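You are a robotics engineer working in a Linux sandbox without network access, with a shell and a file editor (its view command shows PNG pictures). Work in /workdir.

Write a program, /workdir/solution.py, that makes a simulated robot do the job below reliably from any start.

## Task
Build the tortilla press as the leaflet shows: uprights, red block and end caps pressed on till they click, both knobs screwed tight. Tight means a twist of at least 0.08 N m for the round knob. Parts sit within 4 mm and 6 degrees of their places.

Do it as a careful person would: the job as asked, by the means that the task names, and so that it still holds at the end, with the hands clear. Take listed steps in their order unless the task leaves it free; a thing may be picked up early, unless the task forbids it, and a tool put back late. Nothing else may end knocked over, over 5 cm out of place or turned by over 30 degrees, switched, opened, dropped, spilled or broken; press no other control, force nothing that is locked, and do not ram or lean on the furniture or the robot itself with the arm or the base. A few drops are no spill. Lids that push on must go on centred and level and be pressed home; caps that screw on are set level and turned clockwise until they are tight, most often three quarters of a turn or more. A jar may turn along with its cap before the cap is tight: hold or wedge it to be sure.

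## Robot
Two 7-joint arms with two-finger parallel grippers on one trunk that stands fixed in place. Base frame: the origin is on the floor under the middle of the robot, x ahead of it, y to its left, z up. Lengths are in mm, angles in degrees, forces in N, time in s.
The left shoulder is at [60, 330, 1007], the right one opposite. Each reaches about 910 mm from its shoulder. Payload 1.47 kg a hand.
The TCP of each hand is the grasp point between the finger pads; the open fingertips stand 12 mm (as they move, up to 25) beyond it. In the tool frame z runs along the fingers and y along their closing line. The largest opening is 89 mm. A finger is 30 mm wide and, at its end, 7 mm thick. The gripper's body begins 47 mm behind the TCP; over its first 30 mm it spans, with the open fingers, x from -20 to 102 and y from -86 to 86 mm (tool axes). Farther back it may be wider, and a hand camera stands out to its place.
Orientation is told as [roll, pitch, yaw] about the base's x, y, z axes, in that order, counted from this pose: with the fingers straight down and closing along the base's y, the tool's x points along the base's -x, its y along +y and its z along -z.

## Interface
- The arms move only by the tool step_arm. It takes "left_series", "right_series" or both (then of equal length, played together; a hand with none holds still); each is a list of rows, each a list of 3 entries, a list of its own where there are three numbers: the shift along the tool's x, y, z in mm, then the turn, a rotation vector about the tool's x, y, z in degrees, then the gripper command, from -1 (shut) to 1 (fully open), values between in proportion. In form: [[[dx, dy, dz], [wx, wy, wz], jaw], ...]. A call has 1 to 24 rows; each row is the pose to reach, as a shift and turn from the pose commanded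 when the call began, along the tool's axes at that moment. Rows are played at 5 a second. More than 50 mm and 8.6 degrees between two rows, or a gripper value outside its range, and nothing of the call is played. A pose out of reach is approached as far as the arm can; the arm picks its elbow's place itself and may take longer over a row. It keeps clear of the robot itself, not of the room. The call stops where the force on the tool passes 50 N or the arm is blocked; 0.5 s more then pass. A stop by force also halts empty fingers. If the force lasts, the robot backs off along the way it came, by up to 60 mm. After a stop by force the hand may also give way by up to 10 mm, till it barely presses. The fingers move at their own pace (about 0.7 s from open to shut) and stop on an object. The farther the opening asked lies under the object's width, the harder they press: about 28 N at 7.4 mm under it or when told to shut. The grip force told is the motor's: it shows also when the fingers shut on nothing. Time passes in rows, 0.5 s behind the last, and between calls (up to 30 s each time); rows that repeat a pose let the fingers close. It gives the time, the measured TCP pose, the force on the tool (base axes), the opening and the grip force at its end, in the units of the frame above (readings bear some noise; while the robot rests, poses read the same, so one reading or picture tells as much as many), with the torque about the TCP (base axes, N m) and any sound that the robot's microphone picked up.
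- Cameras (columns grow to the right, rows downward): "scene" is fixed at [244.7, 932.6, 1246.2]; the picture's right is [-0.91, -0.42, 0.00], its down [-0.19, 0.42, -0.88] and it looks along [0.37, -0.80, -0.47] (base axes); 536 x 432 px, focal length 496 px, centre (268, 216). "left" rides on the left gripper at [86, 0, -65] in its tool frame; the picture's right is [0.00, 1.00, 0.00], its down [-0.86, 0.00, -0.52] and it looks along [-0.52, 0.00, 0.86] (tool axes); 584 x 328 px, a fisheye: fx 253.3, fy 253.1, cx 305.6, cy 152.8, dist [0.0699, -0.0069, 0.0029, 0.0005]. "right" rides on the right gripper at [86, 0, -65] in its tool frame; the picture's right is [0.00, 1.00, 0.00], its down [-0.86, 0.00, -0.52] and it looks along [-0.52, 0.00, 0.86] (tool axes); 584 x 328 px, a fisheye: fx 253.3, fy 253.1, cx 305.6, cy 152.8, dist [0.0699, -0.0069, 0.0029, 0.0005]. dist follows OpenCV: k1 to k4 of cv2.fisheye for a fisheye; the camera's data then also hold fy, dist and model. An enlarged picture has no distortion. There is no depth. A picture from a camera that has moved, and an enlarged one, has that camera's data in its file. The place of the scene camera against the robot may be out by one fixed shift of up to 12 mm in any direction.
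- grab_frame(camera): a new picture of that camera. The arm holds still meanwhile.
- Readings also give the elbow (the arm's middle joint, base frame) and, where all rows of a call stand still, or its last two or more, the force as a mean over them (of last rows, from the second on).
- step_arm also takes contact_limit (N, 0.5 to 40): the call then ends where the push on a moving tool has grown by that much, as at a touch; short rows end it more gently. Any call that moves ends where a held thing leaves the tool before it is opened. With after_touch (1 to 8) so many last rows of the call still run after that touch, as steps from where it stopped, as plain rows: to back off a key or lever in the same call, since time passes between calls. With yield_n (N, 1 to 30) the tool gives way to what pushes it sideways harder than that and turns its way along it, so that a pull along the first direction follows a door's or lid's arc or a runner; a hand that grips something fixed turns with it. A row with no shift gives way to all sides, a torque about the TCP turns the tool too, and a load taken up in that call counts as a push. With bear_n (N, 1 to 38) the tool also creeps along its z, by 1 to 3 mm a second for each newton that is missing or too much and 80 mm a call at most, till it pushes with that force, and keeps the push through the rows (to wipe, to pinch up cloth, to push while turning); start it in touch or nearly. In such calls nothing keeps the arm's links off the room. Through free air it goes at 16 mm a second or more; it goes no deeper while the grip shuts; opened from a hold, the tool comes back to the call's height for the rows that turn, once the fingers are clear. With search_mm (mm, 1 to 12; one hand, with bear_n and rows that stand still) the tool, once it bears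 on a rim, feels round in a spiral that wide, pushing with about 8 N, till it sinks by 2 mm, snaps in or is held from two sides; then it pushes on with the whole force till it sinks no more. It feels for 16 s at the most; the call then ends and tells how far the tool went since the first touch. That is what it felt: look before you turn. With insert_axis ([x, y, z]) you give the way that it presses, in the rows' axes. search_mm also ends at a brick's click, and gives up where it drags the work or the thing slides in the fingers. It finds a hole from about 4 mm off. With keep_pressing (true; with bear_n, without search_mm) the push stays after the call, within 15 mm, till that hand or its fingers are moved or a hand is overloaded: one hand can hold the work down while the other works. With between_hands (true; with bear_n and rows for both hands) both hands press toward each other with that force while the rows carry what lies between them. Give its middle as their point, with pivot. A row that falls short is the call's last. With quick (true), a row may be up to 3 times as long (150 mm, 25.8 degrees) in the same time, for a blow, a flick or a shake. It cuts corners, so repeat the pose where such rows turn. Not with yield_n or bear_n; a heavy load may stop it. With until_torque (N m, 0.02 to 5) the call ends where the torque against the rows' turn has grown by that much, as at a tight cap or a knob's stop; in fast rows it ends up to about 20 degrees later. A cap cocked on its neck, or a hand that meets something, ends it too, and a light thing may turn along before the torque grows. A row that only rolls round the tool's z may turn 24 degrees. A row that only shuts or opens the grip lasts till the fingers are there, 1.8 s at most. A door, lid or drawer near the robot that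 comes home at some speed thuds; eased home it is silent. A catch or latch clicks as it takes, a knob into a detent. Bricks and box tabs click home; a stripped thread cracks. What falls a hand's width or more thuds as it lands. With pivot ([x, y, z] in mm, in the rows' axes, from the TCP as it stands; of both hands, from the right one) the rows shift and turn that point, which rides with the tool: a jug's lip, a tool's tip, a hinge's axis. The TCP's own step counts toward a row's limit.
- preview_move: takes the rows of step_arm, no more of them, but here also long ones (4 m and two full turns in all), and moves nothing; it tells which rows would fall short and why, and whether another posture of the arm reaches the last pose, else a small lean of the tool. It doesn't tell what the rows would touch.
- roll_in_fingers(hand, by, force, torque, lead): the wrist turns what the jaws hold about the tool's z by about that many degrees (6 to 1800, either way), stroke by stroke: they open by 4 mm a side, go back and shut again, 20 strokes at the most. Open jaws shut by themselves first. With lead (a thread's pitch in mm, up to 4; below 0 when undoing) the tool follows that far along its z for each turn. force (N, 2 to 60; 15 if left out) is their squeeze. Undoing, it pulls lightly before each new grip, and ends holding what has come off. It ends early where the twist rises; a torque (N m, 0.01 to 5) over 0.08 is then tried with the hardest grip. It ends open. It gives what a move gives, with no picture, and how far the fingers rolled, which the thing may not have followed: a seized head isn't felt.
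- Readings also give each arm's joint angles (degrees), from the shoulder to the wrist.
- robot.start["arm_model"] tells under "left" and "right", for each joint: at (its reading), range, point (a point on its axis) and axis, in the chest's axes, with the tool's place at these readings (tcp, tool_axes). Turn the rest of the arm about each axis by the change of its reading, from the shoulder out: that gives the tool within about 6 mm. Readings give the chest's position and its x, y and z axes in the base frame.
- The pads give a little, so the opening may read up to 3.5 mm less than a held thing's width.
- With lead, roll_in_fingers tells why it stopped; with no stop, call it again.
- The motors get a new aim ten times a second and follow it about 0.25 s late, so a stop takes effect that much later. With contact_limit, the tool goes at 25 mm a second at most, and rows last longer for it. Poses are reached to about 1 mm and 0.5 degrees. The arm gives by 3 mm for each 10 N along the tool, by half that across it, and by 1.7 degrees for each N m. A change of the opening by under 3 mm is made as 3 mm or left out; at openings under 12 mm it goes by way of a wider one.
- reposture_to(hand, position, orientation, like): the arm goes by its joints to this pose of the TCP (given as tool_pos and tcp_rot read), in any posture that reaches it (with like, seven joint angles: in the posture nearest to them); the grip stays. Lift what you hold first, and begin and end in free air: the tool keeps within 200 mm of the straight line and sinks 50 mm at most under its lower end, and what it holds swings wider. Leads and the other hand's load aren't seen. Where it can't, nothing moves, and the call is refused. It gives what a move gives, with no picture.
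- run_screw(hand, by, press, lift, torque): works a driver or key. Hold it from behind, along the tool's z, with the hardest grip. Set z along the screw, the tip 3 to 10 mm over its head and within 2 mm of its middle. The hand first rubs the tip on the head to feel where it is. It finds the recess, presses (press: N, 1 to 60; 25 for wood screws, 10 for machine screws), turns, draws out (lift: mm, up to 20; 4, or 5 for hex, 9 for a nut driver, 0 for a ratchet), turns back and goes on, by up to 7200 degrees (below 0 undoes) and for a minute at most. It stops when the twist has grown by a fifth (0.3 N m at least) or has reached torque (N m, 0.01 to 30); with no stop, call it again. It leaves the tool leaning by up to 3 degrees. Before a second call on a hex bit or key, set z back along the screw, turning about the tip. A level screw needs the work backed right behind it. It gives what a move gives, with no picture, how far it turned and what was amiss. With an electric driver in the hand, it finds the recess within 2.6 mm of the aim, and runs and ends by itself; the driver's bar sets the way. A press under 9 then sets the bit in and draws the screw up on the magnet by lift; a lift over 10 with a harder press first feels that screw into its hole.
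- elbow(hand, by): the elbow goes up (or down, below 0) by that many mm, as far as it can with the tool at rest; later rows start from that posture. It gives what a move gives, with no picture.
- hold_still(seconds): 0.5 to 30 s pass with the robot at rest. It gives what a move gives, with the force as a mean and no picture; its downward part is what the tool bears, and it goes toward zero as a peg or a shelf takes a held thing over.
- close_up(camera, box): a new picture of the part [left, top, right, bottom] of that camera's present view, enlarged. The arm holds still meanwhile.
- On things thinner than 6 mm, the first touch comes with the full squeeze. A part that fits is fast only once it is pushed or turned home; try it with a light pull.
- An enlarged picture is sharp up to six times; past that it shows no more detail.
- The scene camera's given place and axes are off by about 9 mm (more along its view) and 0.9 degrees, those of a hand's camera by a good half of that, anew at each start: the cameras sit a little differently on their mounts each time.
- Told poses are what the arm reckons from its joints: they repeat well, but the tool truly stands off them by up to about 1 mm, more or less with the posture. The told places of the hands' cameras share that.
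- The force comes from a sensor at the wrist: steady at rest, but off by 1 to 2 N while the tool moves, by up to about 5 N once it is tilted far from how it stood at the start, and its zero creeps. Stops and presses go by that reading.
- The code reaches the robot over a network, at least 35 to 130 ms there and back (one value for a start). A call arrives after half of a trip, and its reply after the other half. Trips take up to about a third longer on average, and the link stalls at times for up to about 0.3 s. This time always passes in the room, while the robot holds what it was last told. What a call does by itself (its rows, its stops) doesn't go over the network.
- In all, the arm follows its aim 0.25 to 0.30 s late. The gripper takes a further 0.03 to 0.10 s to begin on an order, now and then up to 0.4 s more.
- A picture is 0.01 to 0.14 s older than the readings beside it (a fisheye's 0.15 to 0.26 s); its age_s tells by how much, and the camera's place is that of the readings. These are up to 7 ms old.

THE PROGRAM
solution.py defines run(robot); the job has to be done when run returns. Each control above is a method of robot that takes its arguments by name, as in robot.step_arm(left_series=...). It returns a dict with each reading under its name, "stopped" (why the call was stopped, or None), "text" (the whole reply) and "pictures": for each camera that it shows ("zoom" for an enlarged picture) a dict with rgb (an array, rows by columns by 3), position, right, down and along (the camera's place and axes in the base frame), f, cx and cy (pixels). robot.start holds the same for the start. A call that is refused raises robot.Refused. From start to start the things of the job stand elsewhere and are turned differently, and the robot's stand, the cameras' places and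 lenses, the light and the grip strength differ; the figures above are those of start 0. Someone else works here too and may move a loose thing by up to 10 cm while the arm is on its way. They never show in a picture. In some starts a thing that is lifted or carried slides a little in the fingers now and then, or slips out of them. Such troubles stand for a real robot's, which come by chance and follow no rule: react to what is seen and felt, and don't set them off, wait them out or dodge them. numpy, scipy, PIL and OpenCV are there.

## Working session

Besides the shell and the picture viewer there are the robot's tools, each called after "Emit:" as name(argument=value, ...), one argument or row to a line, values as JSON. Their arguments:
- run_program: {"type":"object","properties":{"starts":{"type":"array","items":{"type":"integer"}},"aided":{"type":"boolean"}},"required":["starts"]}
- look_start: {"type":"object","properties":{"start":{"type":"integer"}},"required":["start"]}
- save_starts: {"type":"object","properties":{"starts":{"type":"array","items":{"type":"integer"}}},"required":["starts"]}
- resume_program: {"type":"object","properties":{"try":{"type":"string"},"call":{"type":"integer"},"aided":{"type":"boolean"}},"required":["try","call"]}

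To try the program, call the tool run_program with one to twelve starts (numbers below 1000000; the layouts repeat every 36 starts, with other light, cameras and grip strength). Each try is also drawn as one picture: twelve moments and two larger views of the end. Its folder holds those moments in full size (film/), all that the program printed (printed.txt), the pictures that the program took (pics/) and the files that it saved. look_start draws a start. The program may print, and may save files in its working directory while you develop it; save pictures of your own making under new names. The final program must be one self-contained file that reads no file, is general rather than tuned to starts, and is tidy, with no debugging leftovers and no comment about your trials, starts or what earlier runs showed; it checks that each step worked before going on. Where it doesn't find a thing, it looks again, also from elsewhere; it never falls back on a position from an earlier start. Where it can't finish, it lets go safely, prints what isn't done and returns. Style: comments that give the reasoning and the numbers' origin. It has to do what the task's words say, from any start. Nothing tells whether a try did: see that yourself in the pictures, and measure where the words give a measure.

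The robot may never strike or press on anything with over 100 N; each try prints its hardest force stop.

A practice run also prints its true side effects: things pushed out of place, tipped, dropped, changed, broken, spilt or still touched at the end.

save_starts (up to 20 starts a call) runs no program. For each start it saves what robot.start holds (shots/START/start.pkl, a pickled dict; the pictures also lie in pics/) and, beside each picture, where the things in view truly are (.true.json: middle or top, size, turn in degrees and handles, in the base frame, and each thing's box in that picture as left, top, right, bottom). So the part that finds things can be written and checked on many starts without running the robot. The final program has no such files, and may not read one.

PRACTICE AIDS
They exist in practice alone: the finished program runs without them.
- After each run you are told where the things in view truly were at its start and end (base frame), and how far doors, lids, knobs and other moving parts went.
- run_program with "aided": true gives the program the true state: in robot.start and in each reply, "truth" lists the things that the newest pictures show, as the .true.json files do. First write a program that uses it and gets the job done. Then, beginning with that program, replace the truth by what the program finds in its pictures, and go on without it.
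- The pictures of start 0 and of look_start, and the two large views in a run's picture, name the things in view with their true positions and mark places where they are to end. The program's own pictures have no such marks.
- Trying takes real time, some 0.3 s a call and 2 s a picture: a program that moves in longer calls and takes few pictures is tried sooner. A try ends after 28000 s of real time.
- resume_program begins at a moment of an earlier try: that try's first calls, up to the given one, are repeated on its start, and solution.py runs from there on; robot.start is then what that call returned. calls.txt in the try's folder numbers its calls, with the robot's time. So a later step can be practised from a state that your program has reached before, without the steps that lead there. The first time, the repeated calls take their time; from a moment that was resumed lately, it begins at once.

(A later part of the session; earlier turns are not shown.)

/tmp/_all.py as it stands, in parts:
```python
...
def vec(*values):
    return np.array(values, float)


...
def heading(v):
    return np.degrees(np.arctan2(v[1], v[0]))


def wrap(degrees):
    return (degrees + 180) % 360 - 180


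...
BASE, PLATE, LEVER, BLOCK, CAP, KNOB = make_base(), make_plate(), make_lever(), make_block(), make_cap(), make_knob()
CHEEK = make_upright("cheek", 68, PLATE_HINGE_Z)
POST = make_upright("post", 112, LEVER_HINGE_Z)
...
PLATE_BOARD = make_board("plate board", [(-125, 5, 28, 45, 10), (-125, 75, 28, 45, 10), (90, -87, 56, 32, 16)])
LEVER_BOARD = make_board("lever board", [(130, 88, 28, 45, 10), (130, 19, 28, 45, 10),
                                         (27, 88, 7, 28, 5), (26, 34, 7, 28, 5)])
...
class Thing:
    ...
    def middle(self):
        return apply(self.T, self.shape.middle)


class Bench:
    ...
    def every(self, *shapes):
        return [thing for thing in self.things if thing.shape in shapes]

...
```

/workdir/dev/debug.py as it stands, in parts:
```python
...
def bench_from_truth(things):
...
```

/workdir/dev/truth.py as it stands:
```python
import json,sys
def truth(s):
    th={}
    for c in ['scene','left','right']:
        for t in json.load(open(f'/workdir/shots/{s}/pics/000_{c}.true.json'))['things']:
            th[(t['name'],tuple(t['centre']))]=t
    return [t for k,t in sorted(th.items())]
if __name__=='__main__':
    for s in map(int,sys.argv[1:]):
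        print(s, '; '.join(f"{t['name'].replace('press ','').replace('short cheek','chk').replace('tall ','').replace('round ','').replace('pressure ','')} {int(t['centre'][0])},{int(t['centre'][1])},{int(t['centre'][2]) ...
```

```bash
cd /workdir && cat > /tmp/far.py <<'EOF'
exec(open('/workdir/dev/lib.py').read())
for n in range(24):
    bench=bench_from_truth(truth(n)); out=[]
    bx=[b.T[0,3] for b in bench.every(LEVER_BOARD,PLATE_BOARD)]
    for k in bench.every(POST,CHEEK,BLOCK,KNOB):
        sh=vec(60,330*np.sign(k.middle[1]),0); r=(k.middle-sh)[:2]
        if np.linalg.norm(r)>755:
            ax=k.T[:3,2] if k.shape is not BLOCK else k.T[:3,0]
            a=abs(wrap(2*(heading(ax)-heading(r)))/2) if abs(ax[2])<0.7 else -1
            out.append(f"{k.shape.name} r{np.linalg.norm(r):.0f} a{a:.0f} z{k.middle[2]:.0f}")
    if out: print(n,'board',int(bx[0]),out)
EOF
python3 /tmp/far.py; for s in 0 9 4; do echo == $s; grep -n "plan post\|TROUBLE\|inspect post" runs/031_start$s/log.txt | cut -c1-170 | head -12; done
```

```text
0 board 640 ['post r803 a79 z749']
4 board 591 ['knob r768 a60 z753']
7 board 635 ['post r775 a38 z755']
8 board 634 ['post r849 a27 z749']
9 board 640 ['post r777 a86 z754', 'post r789 a82 z749']
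12 board 579 ['post r759 a71 z749']
15 board 640 ['knob r794 a-1 z756', 'post r783 a10 z755']
18 board 640 ['post r778 a70 z754', 'post r800 a69 z749']
23 board 690 ['post r821 a68 z755']
== 0
34:inspect post 2 0.84 [861.7 -268.8 749.1][89.9 -2.9 -164.8] (1.53 1.52)
38:inspect post 2 0.81 [757.9 -141.3 749.4][90.1 -0.4 84.5] (6.42 17.76)
137:plan post right 13.16 [728.2 -138.7 778.7][-179.5 -14.9 -5.7] 52.00 [574.1 21.1 785.3][90 0 150]
143:inspect post 2 0.84 [574.9 21.6 783.3][89.8 -2.7 150] (2.20 2.69)
144:plan post left 10.51 [575.9 20.9 807.5][-177.3 -0.2 60] 52.00 [574.1 21.1 785.3][90 0 -60]
151:inspect post 2 0.90 [576.6 21.8 783.5][90.5 0.7 -59.3] (3.18 1.12)
152:plan post left 4.45 [567.7 16.2 804.8][179 45.5 -150] 52.00 True
185:plan post right 14.16 [855.7 -261 770.4][175.9 -44.8 -26.9] 83.75 True
292:TROUBLE the block the left arm cannot get to its place
429:TROUBLE the long pin's cap the left arm cannot get to its place
== 9
31:inspect post 2 0.80 [847.4 -274 750.1][89.9 2.1 11.7] (2.14 8.48)
35:inspect post 2 0.79 [834.6 -393.4 755.4][89.5 -17.7 171.4] (1.39 3.04)
105:TROUBLE the fingers did not close on the cheek
113:TROUBLE the fingers did not close on the cheek
122:TROUBLE the fingers did not close on the cheek
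138:TROUBLE the fingers met something on the way to the cheek
184:plan post right 17.40 [830.5 -407.3 774.2][169.3 -44 -46.2] 86.75 True
187:TROUBLE the fingers did not close on the post
190:inspect post 2 0.80 [815.1 -399.5 754.5][93.2 6.6 176.5] (21.11 27.10)
191:plan post right 19.37 [806.4 -419.2 784.9][163.4 3.1 85.6] 53.00 [544.6 -390.2 759.7][90 0 180]
194:TROUBLE the fingers did not close on the post
197:inspect post 2 0.90 [831.4 -399.9 749.7][89.8 -2.2 -177.2] (14.13 12.97)
== 4
30:inspect post 2 0.83 [766.8 -267 756.2][90.3 24.8 -2.5] (1.01 1.00)
34:inspect post 2 0.78 [769.8 -128.8 755][83.8 1.9 -23] (0.45 1.29)
160:plan post right 3.45 [756.6 -161.6 774.1][-176.8 -53.7 64.4] 52.00 True
193:plan post right 11.90 [767.2 -276.5 774.6][-159.4 -43.4 37] 80.00 True
196:TROUBLE the fingers did not close on the post
199:inspect post 2 0.78 [767.9 -259.4 757.1][85.7 13.9 -22] (7.10 22.68)
200:plan post right 9.20 [761.8 -277.5 777.2][-161.9 -39.3 20.3] 77.00 True
203:TROUBLE the fingers did not close on the post
206:inspect post 2 0.76 [779 -259.4 756.3][84.5 6.2 -50.9] (11.52 29.41)
207:plan post right 9.85 [777.9 -262.4 771.7][-169.3 -54.1 30.4] 52.00 True
263:TROUBLE the long pin is not where it was
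327:TROUBLE the lever slipped out of the fingers
```

```bash
cd /workdir; ls; wc -l src/*
```

```text
dev
pics
runs
shots
solution.py
src
start0
    93 src/a_geom.py
   125 src/b_shape.py
   246 src/c_parts.py
   229 src/d_vision.py
   254 src/e_arm.py
   174 src/f_bench.py
   198 src/g_plan.py
   274 src/h_find.py
   636 src/i_hands.py
    95 src/j_base.py
   260 src/k_job.py
  2584 total
```

```bash
cd /workdir; cat src/k_job.py
```

```text
# ----------------------------------------------------------------------------
# The steps of the leaflet
# ----------------------------------------------------------------------------
class Builder(Hands):
    def started(self, shape, seat):
        """A loose part of this shape that an earlier attempt has left on its way into the seat, or None."""
        if len(self.free) == 2:
            self.make_sure(shape)
            for thing in self.bench.loose(shape):
                if engaged(shape, inv(self.bench.press) @ thing.T, [seat]):
                    return thing
        return None

    def fetch(self, shape, hosts, seat, way, lean_limit, tip, radius):
        """Takes a part and lines it up before its seat on the hosts. way: how it goes in, in the press frame;
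        tip: its point that leads. Returns the arm, the tool's pose at the seat, and the way's direction."""
        press = self.bench.press
        holding = [arm for arm in self.arms if arm.held]
        arm = holding[0] if holding else self.take(shape, Goal(press @ seat, press[:3, :3] @ way, lean_limit, tip))
        checkpoint(self.link, self.bench, "taken " + shape.name)  # DEBUG
        tool = self.line_up(arm, hosts, seat, way, lean_limit, tip, radius)
        return arm, tool, self.bench.press[:3, :3] @ unit(way)

    def mount(self, thing, seat):
        thing.seat, thing.T = seat, self.bench.press @ seat

    def push_on(self, shape, seat):
        """Sets an upright or the block 11 mm into its hole, lets it drop the rest of the way, and presses it home."""
        hosts = self.bench.every(PLATE) if shape is BLOCK else self.bench.frame
        seat, (foot, top) = hosts[0].seat @ seat, np.sort(shape.corners[:, 2])[[0, -1]]
        thing = self.started(shape, seat)
        if not thing:
            arm, tool, way = self.fetch(shape, hosts, shifted(seat, (ENTRY[shape] - 11) * Z), -18 * Z, 55, foot * Z, 60)
            with self.way_out(arm):
                left = self.advance(arm, tool, way, (14.5, 12.5, 8, 0), 8)
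                if left > 8:
                    left = self.feel_in(arm, tool, way)
                if left > 8:
                    raise Trouble(f"the {shape.name} does not go into its hole")
            thing = self.let_go(arm)
        thing.T = self.bench.press @ seat
        self.recheck()
        self.press_down(apply(seat, top * Z))
        if self.link.clicks == self.clicks:
            raise Trouble(f"the {shape.name} did not click")
        self.mount(thing, seat)

    def lay(self, shape, seat):
        """Lays the plate or the lever between its uprights. Caught on one, it turns in the fingers at 3 N."""
        thing = self.started(shape, seat)
        if not thing:
            arm, tool, way = self.fetch(shape, self.bench.frame, seat, -39 * Z, 16, HINGES[shape], 100)
            with self.way_out(arm):
                for aside in (0, 1.3, -1.3, 2.6, -2.6):     # the uprights leave it 1 mm to either side
                    beside = shifted(tool, aside * self.bench.press[:3, 1])
                    arm.move(shifted(beside, -37 * way), 2)
                    left = self.advance(arm, beside, way, (34, 31, 28, 16, 6, 2.5, -3), 2)
                    if left < 24:
                        break
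                if left > 6:
                    raise Trouble(f"the {shape.name} does not go between the uprights")
            thing = self.let_go(arm)
        self.mount(thing, seat)
        try:
            self.straighten(thing, 0.9)
        except Trouble:
            thing.seat = None
            raise

    def straighten(self, thing, play):
        """Sees to it that the plate or the lever lies within play mm of its hinge line and 1.5 mm of the middle line.
        Between their uprights both can swing by 3 degrees."""
        bench, shape = self.bench, thing.shape
        seat, hinge = SEATS[shape][0], HINGES[shape]
        points = np.array([hinge, hinge * (-0.6, 0, 1)])
        for tries in range(4):
            self.measure([thing], apply(seat, hinge * (0.3, 0, 1)), 135, (-90, 90))
            errors = apply(thing.seat, points) - apply(seat, points)
            log("  errors", errors)  # DEBUG
            if abs(errors[0, 0]) < play + 0.2 * tries and abs(errors[1, 1]) < 1.5 + 0.3 * tries:
                return
            plan = plan_move(bench, self.free, [thing], Goal(bench.press @ seat, 0 * Z, 31), stops=False)
            if plan is None or tries == 3:
                break
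            self.grasp(plan)
            shift = apply(bench.press, apply(seat, points)) - apply(bench.press, apply(thing.seat, points))
            swing = np.degrees((errors[1, 1] - errors[0, 1]) / (points[0, 0] - points[1, 0]))
            pivot = apply(thing.T, hinge)
            tool = pose(pivot + shift[0] * (1, 1, 0), turn(Z, swing)) @ pose(-pivot) @ plan.arm.pose
            self.nudge(plan.arm, tool)
            self.let_go(plan.arm)
            self.mount(thing, seat)
        raise Trouble(f"the {shape.name} does not lie straight")

    def pin(self, shape, seat):
        """Slides a pin through two uprights and what lies between them, halfway between their holes."""
        bench, length = self.bench, shape.corners[:, 2].max()
        host, = bench.every(PLATE if shape is LONG_PIN else LEVER)
        thing, way = self.started(shape, seat), bench.press[:3, 1]
        if self.failures and not thing:
            self.straighten(host, 0.6)
        if thing:   # it is in the first hole already, so fingertips will do
            arm = self.free[int(thing.middle[1] < 0)]
            left = (apply(bench.press @ seat, 0 * Z) - thing.T[:3, 3]) @ way
            tool = shifted(self.pusher(arm, apply(thing.T, -16 * Z), way), left * way)
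        else:
            aim = shifted(seat, 0.5 * (apply(host.seat, HINGES[host.shape]) - seat[:3, 3]) * X)
            arm, tool, way = self.fetch(shape, bench.frame, aim, (length + 7) * Y, 20, length * Z, 80)
            left = length
        stops = np.r_[left + 4, left + 1.5, np.arange(left - 4, 3, -9.5), -1]
        with self.way_out(arm):
            # Pushed at one end, the whole press slides at about 4 N. More takes the other hand behind it.
            left = self.advance(arm, tool, way, stops, 3, 3)
            if left > 3:
                arm.shift(-1.5 * way, 2)
                with self.backing(arm, apply(bench.press, (seat[0, 3], 85, -9)), way) as idle:
                    for _ in range(3):
                        if left > 3 and not thing:
                            left = self.feel_in(arm, tool, way)
                            self.ease(idle)
                        if left > 3:
                            left = self.advance(arm, tool, way, stops[stops < left - 1], 9)
            if left > 3:
                raise Trouble(f"the {shape.name} does not go through")
        if thing:
            arm.move(shifted(arm.pose, -12 * way) @ pose((0, 0, -30)))
        self.mount(thing or self.let_go(arm), seat)

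    def cap(self, shape, seat):
        """Presses a cap onto the end of its pin, while the other hand backs the pin's head."""
        bench = self.bench
        pin = min(bench.every(LONG_PIN, SHORT_PIN), key=lambda pin: gap(pin.seat, seat)[0])
        thing, way = self.started(CAP, seat), -bench.press[:3, 1]
        if thing:   # it hangs on the pin already, so fingertips will do
            arm = self.arms[int(thing.middle[1] < 0)]
            tool = self.pusher(arm, apply(thing.T, 18 * Z), way)
            stops = (8, -3)
        else:
            arm, tool, way = self.fetch(CAP, bench.frame, seat, -19 * Y, 20, 0 * Z, 45)
            stops = (16, 13.5, 9, 4, -2)
        with self.way_out(arm), self.backing(arm, apply(pin.T, -16 * Z), way) as idle:
            checkpoint(self.link, self.bench, "backed")  # DEBUG
            left = self.advance(arm, tool, way, stops, 4)
            if left > 10 and not thing:
                left = self.feel_in(arm, tool, way)
            if left > 10:
                raise Trouble("the cap does not go onto its pin")
            self.squeeze(way, idle)
        if thing:
            arm.move(shifted(arm.pose, -12 * way) @ pose((0, 0, -30)))
        thing = thing or self.let_go(arm)
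        if self.link.clicks == self.clicks:
            raise Trouble("the cap did not click")
        self.mount(thing, seat)

    def knob(self, shape, seat):
        """Sets a knob on its stud and screws it tight. The plate and the lever can swing by some mm on their pins,
        so each is drawn straight by its knob; the plate first, as it takes the lever along."""
        bench = self.bench
        host, = bench.every(LEVER if seat[2, 3] > 50 else PLATE)

        def find_stud():
            self.measure(bench.every(PLATE, LEVER), vec(-10, 0, 45), 150, (-90, 90))
            return host.seat @ inv(SEATS[host.shape][0]) @ seat

        stud = find_stud()
        thing = self.started(KNOB, stud)
        if not thing:
            arm, tool, way = self.fetch(KNOB, [host], shifted(stud, 6 * Z), -12 * Z, 32, 0 * Z, 45)
            with self.way_out(arm):     # the stud's first 4 to 5 mm go in freely
                left = self.advance(arm, tool, way, (9, 6.5, 3, -3), 3)
                if left > 3:
                    left = self.feel_in(arm, tool, way)
                if left > 3:
                    raise Trouble("the knob does not go onto its stud")
            thing = self.let_go(arm)
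            checkpoint(self.link, self.bench, "knob set")  # DEBUG
        for _ in range(3):
            self.screw(thing, (bench.press @ stud)[2, 3], (seat - stud)[1, 3] * bench.press[:3, 1])
            stud = find_stud()
            thing.T = bench.press @ stud
            log("  stud off", (stud - seat)[:3, 3])  # DEBUG
            if abs((stud - seat)[1, 3]) < 1.6:
                return self.mount(thing, stud)
        raise Trouble(f"the {host.shape.name} does not lie straight")

    def look_round(self):
        self.bench.things.clear()
        self.find_base()
        left, right = (self.calibrate(arm) for arm in self.arms)
        if max(gap(left, right)) > 5:
            for arm in self.arms:
                arm.mount_error = np.eye(4)
            raise Trouble("the two cameras do not agree on the base")
        self.bench.press = nudged(left, difference(right, left) / 2)
        self.bench.table = self.bench.press[2, 3] - BASE_HEIGHT
        self.survey()
        for shape in KIT:   # a part that is taken to lie elsewhere might be run into, or have another laid on it
            with contextlib.suppress(Trouble):
                self.make_sure(shape)

    def steps(self):
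        """What is to be done, in the leaflet's order: a name and a function for each step."""
        yield "finding the kit", self.look_round
        yield "setting the base straight", functools.partial(slide_base, self)
        names = {CAP: ("the short pin's cap", "the long pin's cap"), KNOB: ("the plate's knob", "the lever's knob")}
        order = ((CHEEK, self.push_on), (POST, self.push_on), (PLATE, self.lay), (LONG_PIN, self.pin), (BLOCK, self.push_on),
                 (LEVER, self.lay), (SHORT_PIN, self.pin), (CAP, self.cap), (KNOB, self.knob))
        for shape, step in order:
            usual = [f"the {which} {shape.name}" for which in ("first", "second")] if KIT[shape] > 1 else [f"the {shape.name}"]
            for name, seat in zip(names.get(shape, usual), SEATS[shape]):
                yield name, functools.partial(step, shape, seat)

    def attempt(self, name, step):
        """Does a step, and tells whether it worked. After a failure it looks at the press anew;
        after each three, a held part is laid down and taken again."""
        self.watched, self.clicks = [], self.link.clicks
        for self.failures in range(9):
            try:
                self.recheck()
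                for arm in self.arms:
                    if arm.held and self.failures and self.failures % 3 == 0:
                        self.lay_aside(arm)
                step()
                return True
            except Exception as trouble:    # whatever went wrong, the hands have to be looked after
                print(f"{name}: {trouble}")
                log("TROUBLE", name, trouble if isinstance(trouble, Trouble) else traceback.format_exc(limit=-3))  # DEBUG
                stop_on_trouble()  # DEBUG
                self.shoved = bool(self.bench.every(*KIT))
                for arm in self.arms:
                    arm.busy = False
        return False

    def leave(self):
        """Puts down what is still held, and takes both hands clear."""
        for arm in self.arms:
            with contextlib.suppress(Trouble):
                if arm.held:
                    self.lay_aside(arm)
            with contextlib.suppress(Trouble):
                if arm.held:    # then on whatever is under it
                    arm.shift((self.bench.table - arm.pose[2, 3]) * Z, 3, contact_limit=3)
                    self.let_go(arm)
            with contextlib.suppress(Trouble):
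                if self.bench.things:
                    park(self.bench, arm)


def run(robot):
    builder = Builder(Link(robot), Bench())
    steps = list(builder.steps())
    builder, steps = resumed(builder, steps)  # DEBUG
    while steps and builder.attempt(*steps[0]):
        checkpoint(builder.link, builder.bench, steps[0][0].replace("'", ""))  # DEBUG
        steps.pop(0)
    builder.leave()
    print("Not done: " + ", ".join(name for name, _ in steps) if steps else "The press is built.")
```

```bash
cd /workdir; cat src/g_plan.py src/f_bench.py
```

```text
# ----------------------------------------------------------------------------
# Choosing a grasp, and a place to lay a part down where one grasp will not do
# ----------------------------------------------------------------------------
LEAN_LIMIT = 62     # beyond this the wrist comes down to the table
REGRASP_COST = 5    # all costs are about 1 for what is a little awkward
APPROACH = 36.0     # the fingers come and go along their length over this distance


class Grasps:
    """All ways to hold a shape, as tool poses in its frame; [k, t] is way k on its twin t."""

    def __init__(self, shape):
        tools, self.widths, costs, contacts = [], [], [], []
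        for axis, width, points in shape.holds:
            tip = tip_reach(width)
            pad = np.array([(x, width / 2 - 1.2, tip - z) for x in np.arange(-13.5, 14, 3) for z in np.arange(1.5, 39, 3)])
            balls = hand_balls(width + 8)
            sides = (1,) if shape is KNOB else (1, -1)      # a knob's twins hold the other side already
            for point, a, past, side in itertools.product(points, range(0, 360, 15), (-6, -3, 0, 3, 6.5, 12, 18), sides):
                z = turn(axis, a) @ np.roll(axis, 1)
                G = pose(point + (past - tip) * z, np.array([np.cross(side * axis, z), side * axis, z]).T)
                touching = apply(G, pad[shape.distance(apply(G, pad)) < 0] * (1, 0, 1))
                area = 9 * len(touching)
                if area < 80 or (shape.distance(apply(G, balls[:, :3])) - balls[:, 3] - 4 * balls[:, 4]).min() < 3:
                    continue
                contact = touching.mean(0)
                # Two pads of 28 N at a friction of 0.5 hold 28 N mm for each mm that the contact spreads.
                spread = np.linalg.norm(touching - contact, axis=1).mean()
                strain = 0.01 * shape.grams * (np.linalg.norm(contact - shape.middle) + 5) / (28 * spread)
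                tools.append(G), self.widths.append(width), contacts.append(apply(inv(G), contact))
                costs.append(250 / area + 4 * strain)
        self.tools = np.array(shape.twins)[None] @ np.array(tools)[:, None]
        self.widths, self.costs, self.contacts = np.array(self.widths), np.array(costs), np.array(contacts)


grasps_of = functools.cache(Grasps)


def lean(tools):
    return np.degrees(np.arccos(np.clip(-tools[..., 2, 2], -1, 1)))


def arm_cost(arm, tools, lean_limit=LEAN_LIMIT):
    """Grows as the hand leans, the arm nears its full length or folds up, and the last joint nears its stop."""
    stretch, roll, wrist = arm.posture(tools)
    cost = (lean(tools) / 45) ** 2 + (np.maximum(stretch - 0.86, 0) / 0.06) ** 2 + (np.maximum(0.5 - stretch, 0) / 0.1) ** 2
    cost += (np.maximum(np.abs(roll) - 120, 0) / 40) ** 2
    cost += (np.maximum(-arm.sign * wrist[..., 1] - 0.5 * (wrist[..., 0] - 250), 0) / 80) ** 2     # across the trunk
    cost += (np.maximum(290 - np.hypot(wrist[..., 0], 0.7 * wrist[..., 1]), 0) / 25) ** 2           # close before it
    if arm.other.busy:  # seen from above, the two arms have to stay apart from the shoulders to the hands
        def outline(arm, tools):
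            hub = tools[..., :2, 3] - WRIST_BACK * tools[..., :2, 2]
            return hub[..., None, :] + np.linspace(0, 0.7, 6)[:, None] * (arm.shoulder[:2] - hub)[..., None, :]

        apart = np.linalg.norm(outline(arm, tools)[..., None, :] - outline(arm.other, arm.other.pose), axis=-1).min((-1, -2))
        cost += (np.maximum(210 - apart, 0) / 20) ** 2
    return np.where((lean(tools) > lean_limit) | (stretch > 0.965) | (stretch < 0.36), np.inf, cost)


def hand_cost(bench, arm, tools, widths, play, thing, lean_limit=LEAN_LIMIT, way_in=None):
    """The cost of each tool pose with the fingers open by play round the thing, and of getting there
    along the fingers. The thing itself is left out; with way_in, the shut hand also comes that way."""
    cost = arm_cost(arm, tools, lean_limit)
    if way_in is not None:
        cost = np.maximum(cost, arm_cost(arm, pose(-way_in) @ tools, lean_limit))
    for width in np.unique(widths):
        room = np.full(len(tools), FAR)
        moves = [(width, 0 * Z, 0), (width + play, 0 * Z, 0), (width + play, 0 * Z, APPROACH / 2), (width + play, 0 * Z, APPROACH)]
        for opening, offset, back in moves + ([] if way_in is None else [(width, -way_in, 0)]):
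            left = np.flatnonzero((widths == width) & np.isfinite(cost) & (room > 1.5))
            if len(left):
                there = pose(offset) @ tools[left] @ pose((0, 0, -back))
                room[left] = np.minimum(room[left], bench.hand_room(arm, there, opening, [thing]))
        cost += np.where(widths != width, 0, np.where(room > 1.5, 2.5 / np.maximum(room, 1), np.inf))
    return cost


class Goal:
    """A pose for a part, the way in which it gets there, how far the hand may lean there,
    and the point of the part that the hand's camera should see meanwhile."""

    def __init__(self, T, way_in=-20 * Z, lean_limit=LEAN_LIMIT, watch=None):
        self.T, self.way_in, self.lean_limit, self.watch = T, way_in, lean_limit, watch

    def costs(self, bench, arm, thing, tools, widths):
        """For tool poses in the part's frame, with a last axis for its twins."""
        stack, widths = (self.T @ tools).reshape(-1, 4, 4), np.repeat(widths, tools.shape[-3])
        cost = hand_cost(bench, arm, stack, widths, RELEASE_PLAY, thing, self.lean_limit, self.way_in)
        if self.watch is not None:
            sight = np.einsum("nji,nj->ni", stack[:, :3, :3], apply(self.T, self.watch) - stack[:, :3, 3]) - CAMERA_MOUNT[:3, 3]
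            off_axis = np.abs(np.degrees(np.arctan2(-sight[:, 0], sight[:, 2])) - 32)     # it sees from -5 to 68 degrees
            cost += np.minimum((np.maximum(off_axis - 32, 0) / 5) ** 2, 4)
            spot, eyes = apply(self.T, self.watch) - self.way_in, (stack @ CAMERA_MOUNT)[:, :3, 3] - self.way_in
            cost += 2 * ~in_sight(eyes, spot, bench.screens([thing], spot))
        return cost.reshape(tools.shape[:-2])


RELEASE_PLAY = 9


def resting(shape, up, yaw, spot):
    """The pose of a shape that lies on a spot with its direction up pointing upward."""
    R = turn(Z, yaw) @ aligning(up, Z)
    return pose(np.r_[spot[:2] - (R @ shape.middle)[:2], spot[2] - (shape.corners @ R.T)[:, 2].min()], R)


def free_spot(bench, thing):
    """The roomiest flat place for a part, on the base's disc, a board or the table between them."""
    spots = [bench.press[:3, 3]]
    for board in bench.every(PLATE_BOARD, LEVER_BOARD):
        inset = min(thing.shape.radius, 70) + 5
        spots += [apply(board.T, (x, y, 0)) for x in np.linspace(inset - 165, 165 - inset, 9)
                  for y in np.linspace(inset - 120, 120 - inset, 7)]
    spots = np.array(spots)
    flats = bench.every(PLATE_BOARD, LEVER_BOARD, BASE)
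    room = bench.room(spots + 15 * Z, flats + [thing], table=False) - thing.shape.radius
    for board in flats:
        for low, high in board.shape.boxes[1:]:
            room = np.minimum(room, np.linalg.norm(spots - apply(board.T, (low + high) / 2), axis=1) - 25 - thing.shape.radius)
    # Both the part's own side and a point 540 mm ahead, where a hand can lean every way, are near.
    handy = vec(540, np.clip(thing.middle[1], -330, 330), 0)
    return spots[np.argmax(np.minimum(room, 60) - 0.15 * np.linalg.norm((spots - handy)[:, :2], axis=1))]


def stopovers(bench, thing):
    """The poses in which a part can be laid on the free spot. A long one may fit there only some ways round."""
    shape, spot = thing.shape, free_spot(bench, thing)
    # One grip turns a part by 90 degrees, and a knob on its head needs 107. Let go level, it sinks by the rest itself.
    ups = shape.rests + [Y] * int(shape is KNOB and thing.T[2, 2] < -0.5)
    poses = np.array([resting(shape, up, yaw, spot) for up in ups
                      for yaw in (range(0, 360, 30) if abs(up[2]) < 1 or len(shape.twins) < 24 else [0])])
    room = bench.room(apply_each(poses, shape.samples[::2, :3]) + 5 * Z, [thing]).min(1)
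    return [Goal(T) for T in poses[room >= min(room.max(), 3)]]


def pick_options(bench, arm, thing, skew):
    """For each way to hold the thing: the cost of taking it so, the tool pose and the opening to come with.
    skew turns the hand out of true, about the vertical and about the level line along the pads;
    the shutting fingers then turn the part, which lets the arm reach a part that lies across, far away."""
    grasps = grasps_of(thing.shape)
    count, twins = grasps.tools.shape[:2]
    tools, widths = (thing.T @ grasps.tools).reshape(-1, 4, 4), np.repeat(grasps.widths, twins)
    plays = [(16, 0), (9, 1.5)]
    if any(skew):
        contacts = np.einsum("nij,nj->ni", tools[:, :3, :3], np.repeat(grasps.contacts, twins, 0)) + tools[:, :3, 3]
        R = turn(Z, skew[0]) @ turn(unit(np.cross(Z, tools[:, :3, 1])), skew[1])
        tools[:, :3, 3] = contacts + np.einsum("nij,nj->ni", R, tools[:, :3, 3] - contacts)
        tools[:, :3, :3] = R @ tools[:, :3, :3]
        plays = [(14 + 0.75 * abs(skew[0]) + 0.3 * abs(skew[1]), 2 + 0.1 * abs(skew[0]) + 0.2 * abs(skew[1]))]
    costs = np.array([hand_cost(bench, arm, tools, widths, play, thing) + extra for play, extra in plays])
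    best = costs.min(0).reshape(count, twins).argmin(1) + twins * np.arange(count)
    openings = widths + np.array(plays)[costs.argmin(0), 0]
    return costs.min(0)[best] + grasps.costs, tools[best], openings[best], grasps.tools.reshape(-1, 4, 4)[best]


class Plan:
    def __init__(self, cost, arm, thing, tool, opening, grasp, width, goal):
        self.cost, self.arm, self.thing, self.opening, self.width, self.goal = cost, arm, thing, opening, width, goal
        self.tool = inv(thing.T) @ tool     # where the tool goes, in the part's frame
        self.in_hand = inv(grasp)           # where the part then is, in the tool frame


def plan_move(bench, arms, things, goal, shun=(), stops=True):
    """The cheapest first move of one of the things toward the goal, with up to two stopovers; or None.
    shun: tool poses that have failed."""
    grasps = grasps_of(things[0].shape)
    picks = functools.cache(functools.partial(pick_options, bench))

    def place_costs(place, thing):
        return np.array([place.costs(bench, arm, thing, grasps.tools, grasps.widths).min(1) for arm in arms])

    def cheapest(things, targets, skews):
        plans = []
        for thing, (a, arm), skew in itertools.product(things, enumerate(arms), skews):
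            cost, tools, openings, holds = picks(arm, thing, skew)
            for failed in shun:     # a trace over 2.9 is a turn of under 18 degrees
                cost = cost + 6 * (np.einsum("nij,ij->n", tools[:, :3, :3], failed[:3, :3]) > 2.9)
            for place, costs, rest in targets:
                k = np.argmin(cost + costs[a])
                plans.append(Plan(cost[k] + costs[a, k] + rest, arm, thing, tools[k], openings[k], holds[k], grasps.widths[k], place))
        return min(plans, key=lambda plan: plan.cost)

    direct = (goal, place_costs(goal, things[0] if len(things) == 1 else None), 0)
    plan = cheapest(things, [direct], [(0, 0)])
    if plan.cost > REGRASP_COST + 4 and stops:
        thing = min(things, key=lambda thing: (min(picks(arm, thing, (0, 0))[0].min() for arm in arms), thing.middle[0]))
        places = stopovers(bench, thing)
        costs = np.array([place_costs(place, thing) for place in places])
        rest = (costs + direct[1] + grasps.costs).min((1, 2)) + REGRASP_COST
        hops = np.array([(costs + c + grasps.costs).min((1, 2)) for c in costs]) + REGRASP_COST
        targets = [direct, *zip(places, costs, np.minimum(rest, (hops + rest).min(1)))]
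        plan = min(plan, cheapest([thing], targets, [(0, 0)]), key=lambda plan: plan.cost)
        if not np.isfinite(plan.cost) or arm_cost(plan.arm, plan.thing.T @ plan.tool) > 4:
            skews = list(itertools.product((0, -12, 12, -24, 24, -36, 36, -45, 45), (0, -10, 10)))
            plan = min(plan, cheapest([thing], targets, skews), key=lambda plan: plan.cost)
    return plan if np.isfinite(plan.cost) else None


# ----------------------------------------------------------------------------
# The bench: what lies where, and how much room it leaves
# ----------------------------------------------------------------------------
FAR = 60.0      # room beyond this many mm is of no interest
FLAT_THINGS = (PLATE_BOARD, LEVER_BOARD, CLUTTER)


class Thing:
    def __init__(self, shape, T):
        self.shape, self.T = shape, T
        self.seat = None    # its pose in the press frame, once it is mounted
        self.sure = False   # whether it has been seen from near by to lie so

    @property
    def middle(self):
        return apply(self.T, self.shape.middle)


class Bench:
    def __init__(self):
        self.things, self.table = [], 0.0
        self.phantoms = []      # shapes and places that a near look did not bear out

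    def every(self, *shapes):
        return [thing for thing in self.things if thing.shape in shapes]

    def loose(self, shape):
        return [thing for thing in self.every(shape) if thing.seat is None]

    @property
    def mounted(self):
        return [thing for thing in self.things if thing.seat is not None]

    @property
    def frame(self):
        """The base and the uprights in it: they stand rigidly together, while the other parts have play."""
        return [thing for thing in self.mounted if thing.shape in (BASE, CHEEK, POST)]

    @property
    def press(self):
        """The press frame."""
        return self.every(BASE)[0].T

    @press.setter
    def press(self, T):
        for thing in self.mounted:
            thing.T = T @ thing.seat

    def screens(self, skip, near):
        """The things that may hide something near a point from a camera above."""
        return [(thing.shape, thing.T) for thing in self.things if thing not in skip and thing.shape not in FLAT_THINGS
                and np.linalg.norm(thing.middle - near) < thing.shape.radius + 190]

    def room(self, points, skip=(), table=True):
        """How far each point is from the nearest thing."""
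        flat = points.reshape(-1, 3)
        room = flat[:, 2] - self.table if table else np.full(len(flat), 2 * FAR)
        for thing in self.things:
            if thing not in skip:
                corners = apply(thing.T, thing.shape.corners)
                near = np.flatnonzero(((flat > corners.min(0) - 2 * FAR) & (flat < corners.max(0) + 2 * FAR)).all(1))
                room[near] = np.minimum(room[near], thing.shape.distance(apply(inv(thing.T), flat[near])))
        return room.reshape(points.shape[:-1])

    def hand_room(self, arm, tools, opening, skip=()):
        """The least room round the hand and its wrist, for a stack of tool poses. The other hand counts if it is at work."""
        centres, radii = arm.balls(tools, opening)
        room = self.room(centres, skip)
        if arm.other.busy:
            room = np.minimum(room, arm.other.distance(centres))
        return np.minimum((room - radii).min(1), FAR)

    def path_room(self, arm, poses):
        """The least room round the hand and what it holds, along a path that is to be played now."""
        centres, radii = arm.swept(poses)
        return (np.minimum(self.room(centres, [arm.held]), arm.other.distance(centres)) - radii).min()

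    def dismiss(self, thing):
        """Forgets a thing that must have been a misreading, and keeps it from being found again at once."""
        self.things.remove(thing)
        self.phantoms.append((thing.shape, thing.middle))


def landing(bench, A, B):
    """From A to B; among the things, the last 50 mm at 50 mm a second. A stop by force comes 0.27 s after 50 N,
    and at that speed the push has not grown to 100 N by then."""
    if B[2, 3] > bench.table + 200:
        return line_poses(A, B, 45)
    near = nudged(B, difference(A, B) * 50 / max(gap(A, B)[0], 50))
    return line_poses(A, near, 45)[int(gap(A, near)[0] < 1):] + line_poses(near, B, 10)


def ways(bench, arm, T):
    """Free paths to T: near by, straight there; else up, across and down, as low as leaves 25 mm of room,
    with the hand twisting the short way round or the long one."""
    start = arm.pose
    distance, turning = gap(T, start)
    straight = line_poses(start, T, 15, 5)
    ends = min(bench.path_room(arm, [start]), bench.path_room(arm, [T]))
    if distance < 160 and turning < 30 and bench.path_room(arm, straight) > min(ends - 1, 20):
        yield landing(bench, start, T)
    (twist, swing), (last_twist, last_swing) = twist_and_swing(start[:3, :3]), twist_and_swing(T[:3, :3])
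    short = wrap(last_twist - twist)
    # A far move stays 130 mm up, over things that may have been moved or missed.
    lowest = max(start[2, 3], T[2, 3], bench.table + 130 * (distance > 200))
    for by in sorted((short, short - 360 * np.sign(short)), key=lambda by: (abs(arm.roll - by) > 190, abs(by))):
        count = int(max(distance / 40, np.hypot(by, np.linalg.norm(last_swing - swing)) / 7.5) + 1)
        level = [pose(start[:3, 3] + s * (T - start)[:3, 3], hand_rotation(twist + s * by, swing + s * (last_swing - swing)))
                 for s in np.linspace(0, 1, count + 1)]
        for height in lowest + np.arange(0, 330, 30):
            across = [arm.within_reach(shifted(P, (height - P[2, 3]) * Z)) for P in level]
            if bench.path_room(arm, across) > 25:
                yield line_poses(start, across[0], 45)[:-1] + across + landing(bench, across[-1], T)
                break


def play(bench, arm, poses):
    """Follows a path. Empty fingers may still be round what they let go, so they keep their opening till they have room."""
    asked, first = arm.asked_opening, 0
    if not arm.held and abs(asked - arm.opening) > 3:
        room = [bench.hand_room(arm, np.array([arm.pose] + poses), opening) for opening in np.linspace(arm.opening, asked, 5)]
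        first = np.argmax(np.min(room, 0) > 12)
    for opening, part in ((arm.opening, poses[:first]), (asked, poses[max(first - 1, 0):])):
        arm.asked_opening = opening
        stopped = arm.follow(part)
        if stopped:
            raise Trouble(f"the {arm.side} hand was stopped on its way: {stopped}")


def unwind(bench, arm, T):
    """Takes the arm by its joints to an easy posture over T. The tool may then sink by 50 mm and stray sideways,
    so this is done well above everything; and in steps, if it would stray too far."""
    def raised(P):
        return arm.within_reach(shifted(P, max(bench.table + 240 - P[2, 3], 0) * Z))

    log("unwind", arm.side, arm.reading("joint angles"), bool(arm.held))  # DEBUG
    easy = arm.angles_for(T)
    if easy is None or not arm.passes([raised(arm.pose), raised(T), T]):
        raise Trouble(f"the {arm.side} arm cannot get to its place")
    play(bench, arm, line_poses(arm.pose, raised(arm.pose), 45))
    first = arm.reading("joint angles")
    if not arm.reposture(raised(T), easy):
        for angles in np.linspace(first, easy, int(np.abs(easy - first).max() / 45) + 2)[1:]:
            if bench.path_room(arm, [raised(arm.tool_at(angles))]) > 40:
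                arm.reposture(raised(arm.tool_at(angles)), angles)


def travel(bench, arm, T, then=None):
    """Takes the tool to T, in a posture that also lets it go on to a further pose, with some turn to spare."""
    further = [] if then is None else [then @ pose(rotation=turn(Z, spare)) for spare in (0, 5, -5)]
    for unwound in (False, True):
        if unwound:
            unwind(bench, arm, T)
        elif arm.contorted and not arm.held and gap(T, arm.pose)[0] > 160:
            continue
        for poses in ways(bench, arm, T):
            if not arm.passes(poses): log("travel: other arm in the way", arm.side)  # DEBUG
            if arm.passes(poses) and arm.reaches(poses + further):
                play(bench, arm, poses)
                if max(gap(arm.pose, T)) < 6 and not (further and arm.contorted and not arm.held and not unwound):
                    return
                log("travel: short", gap(arm.pose, T), arm.reading("joint angles"))  # DEBUG
                break
    raise Trouble(f"the {arm.side} hand finds no way to its place")


def park(bench, arm):
    """Takes a hand out to its own side, clear of the other arm's work; with a part, low and over the table."""
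    place = vec(bench.press[0, 3], arm.sign * 470, bench.table + 200) if arm.held else vec(360, arm.sign * 470, bench.table + 290)
    if np.linalg.norm(arm.pose[:3, 3] - place) > 30:
        options = np.array([pose(place, hand_rotation(twist)) for twist in range(0, 360, 10)])
        travel(bench, arm, options[np.argmin(np.abs(arm.posture(options)[1] - np.clip(arm.roll, -110, 110)))])
```

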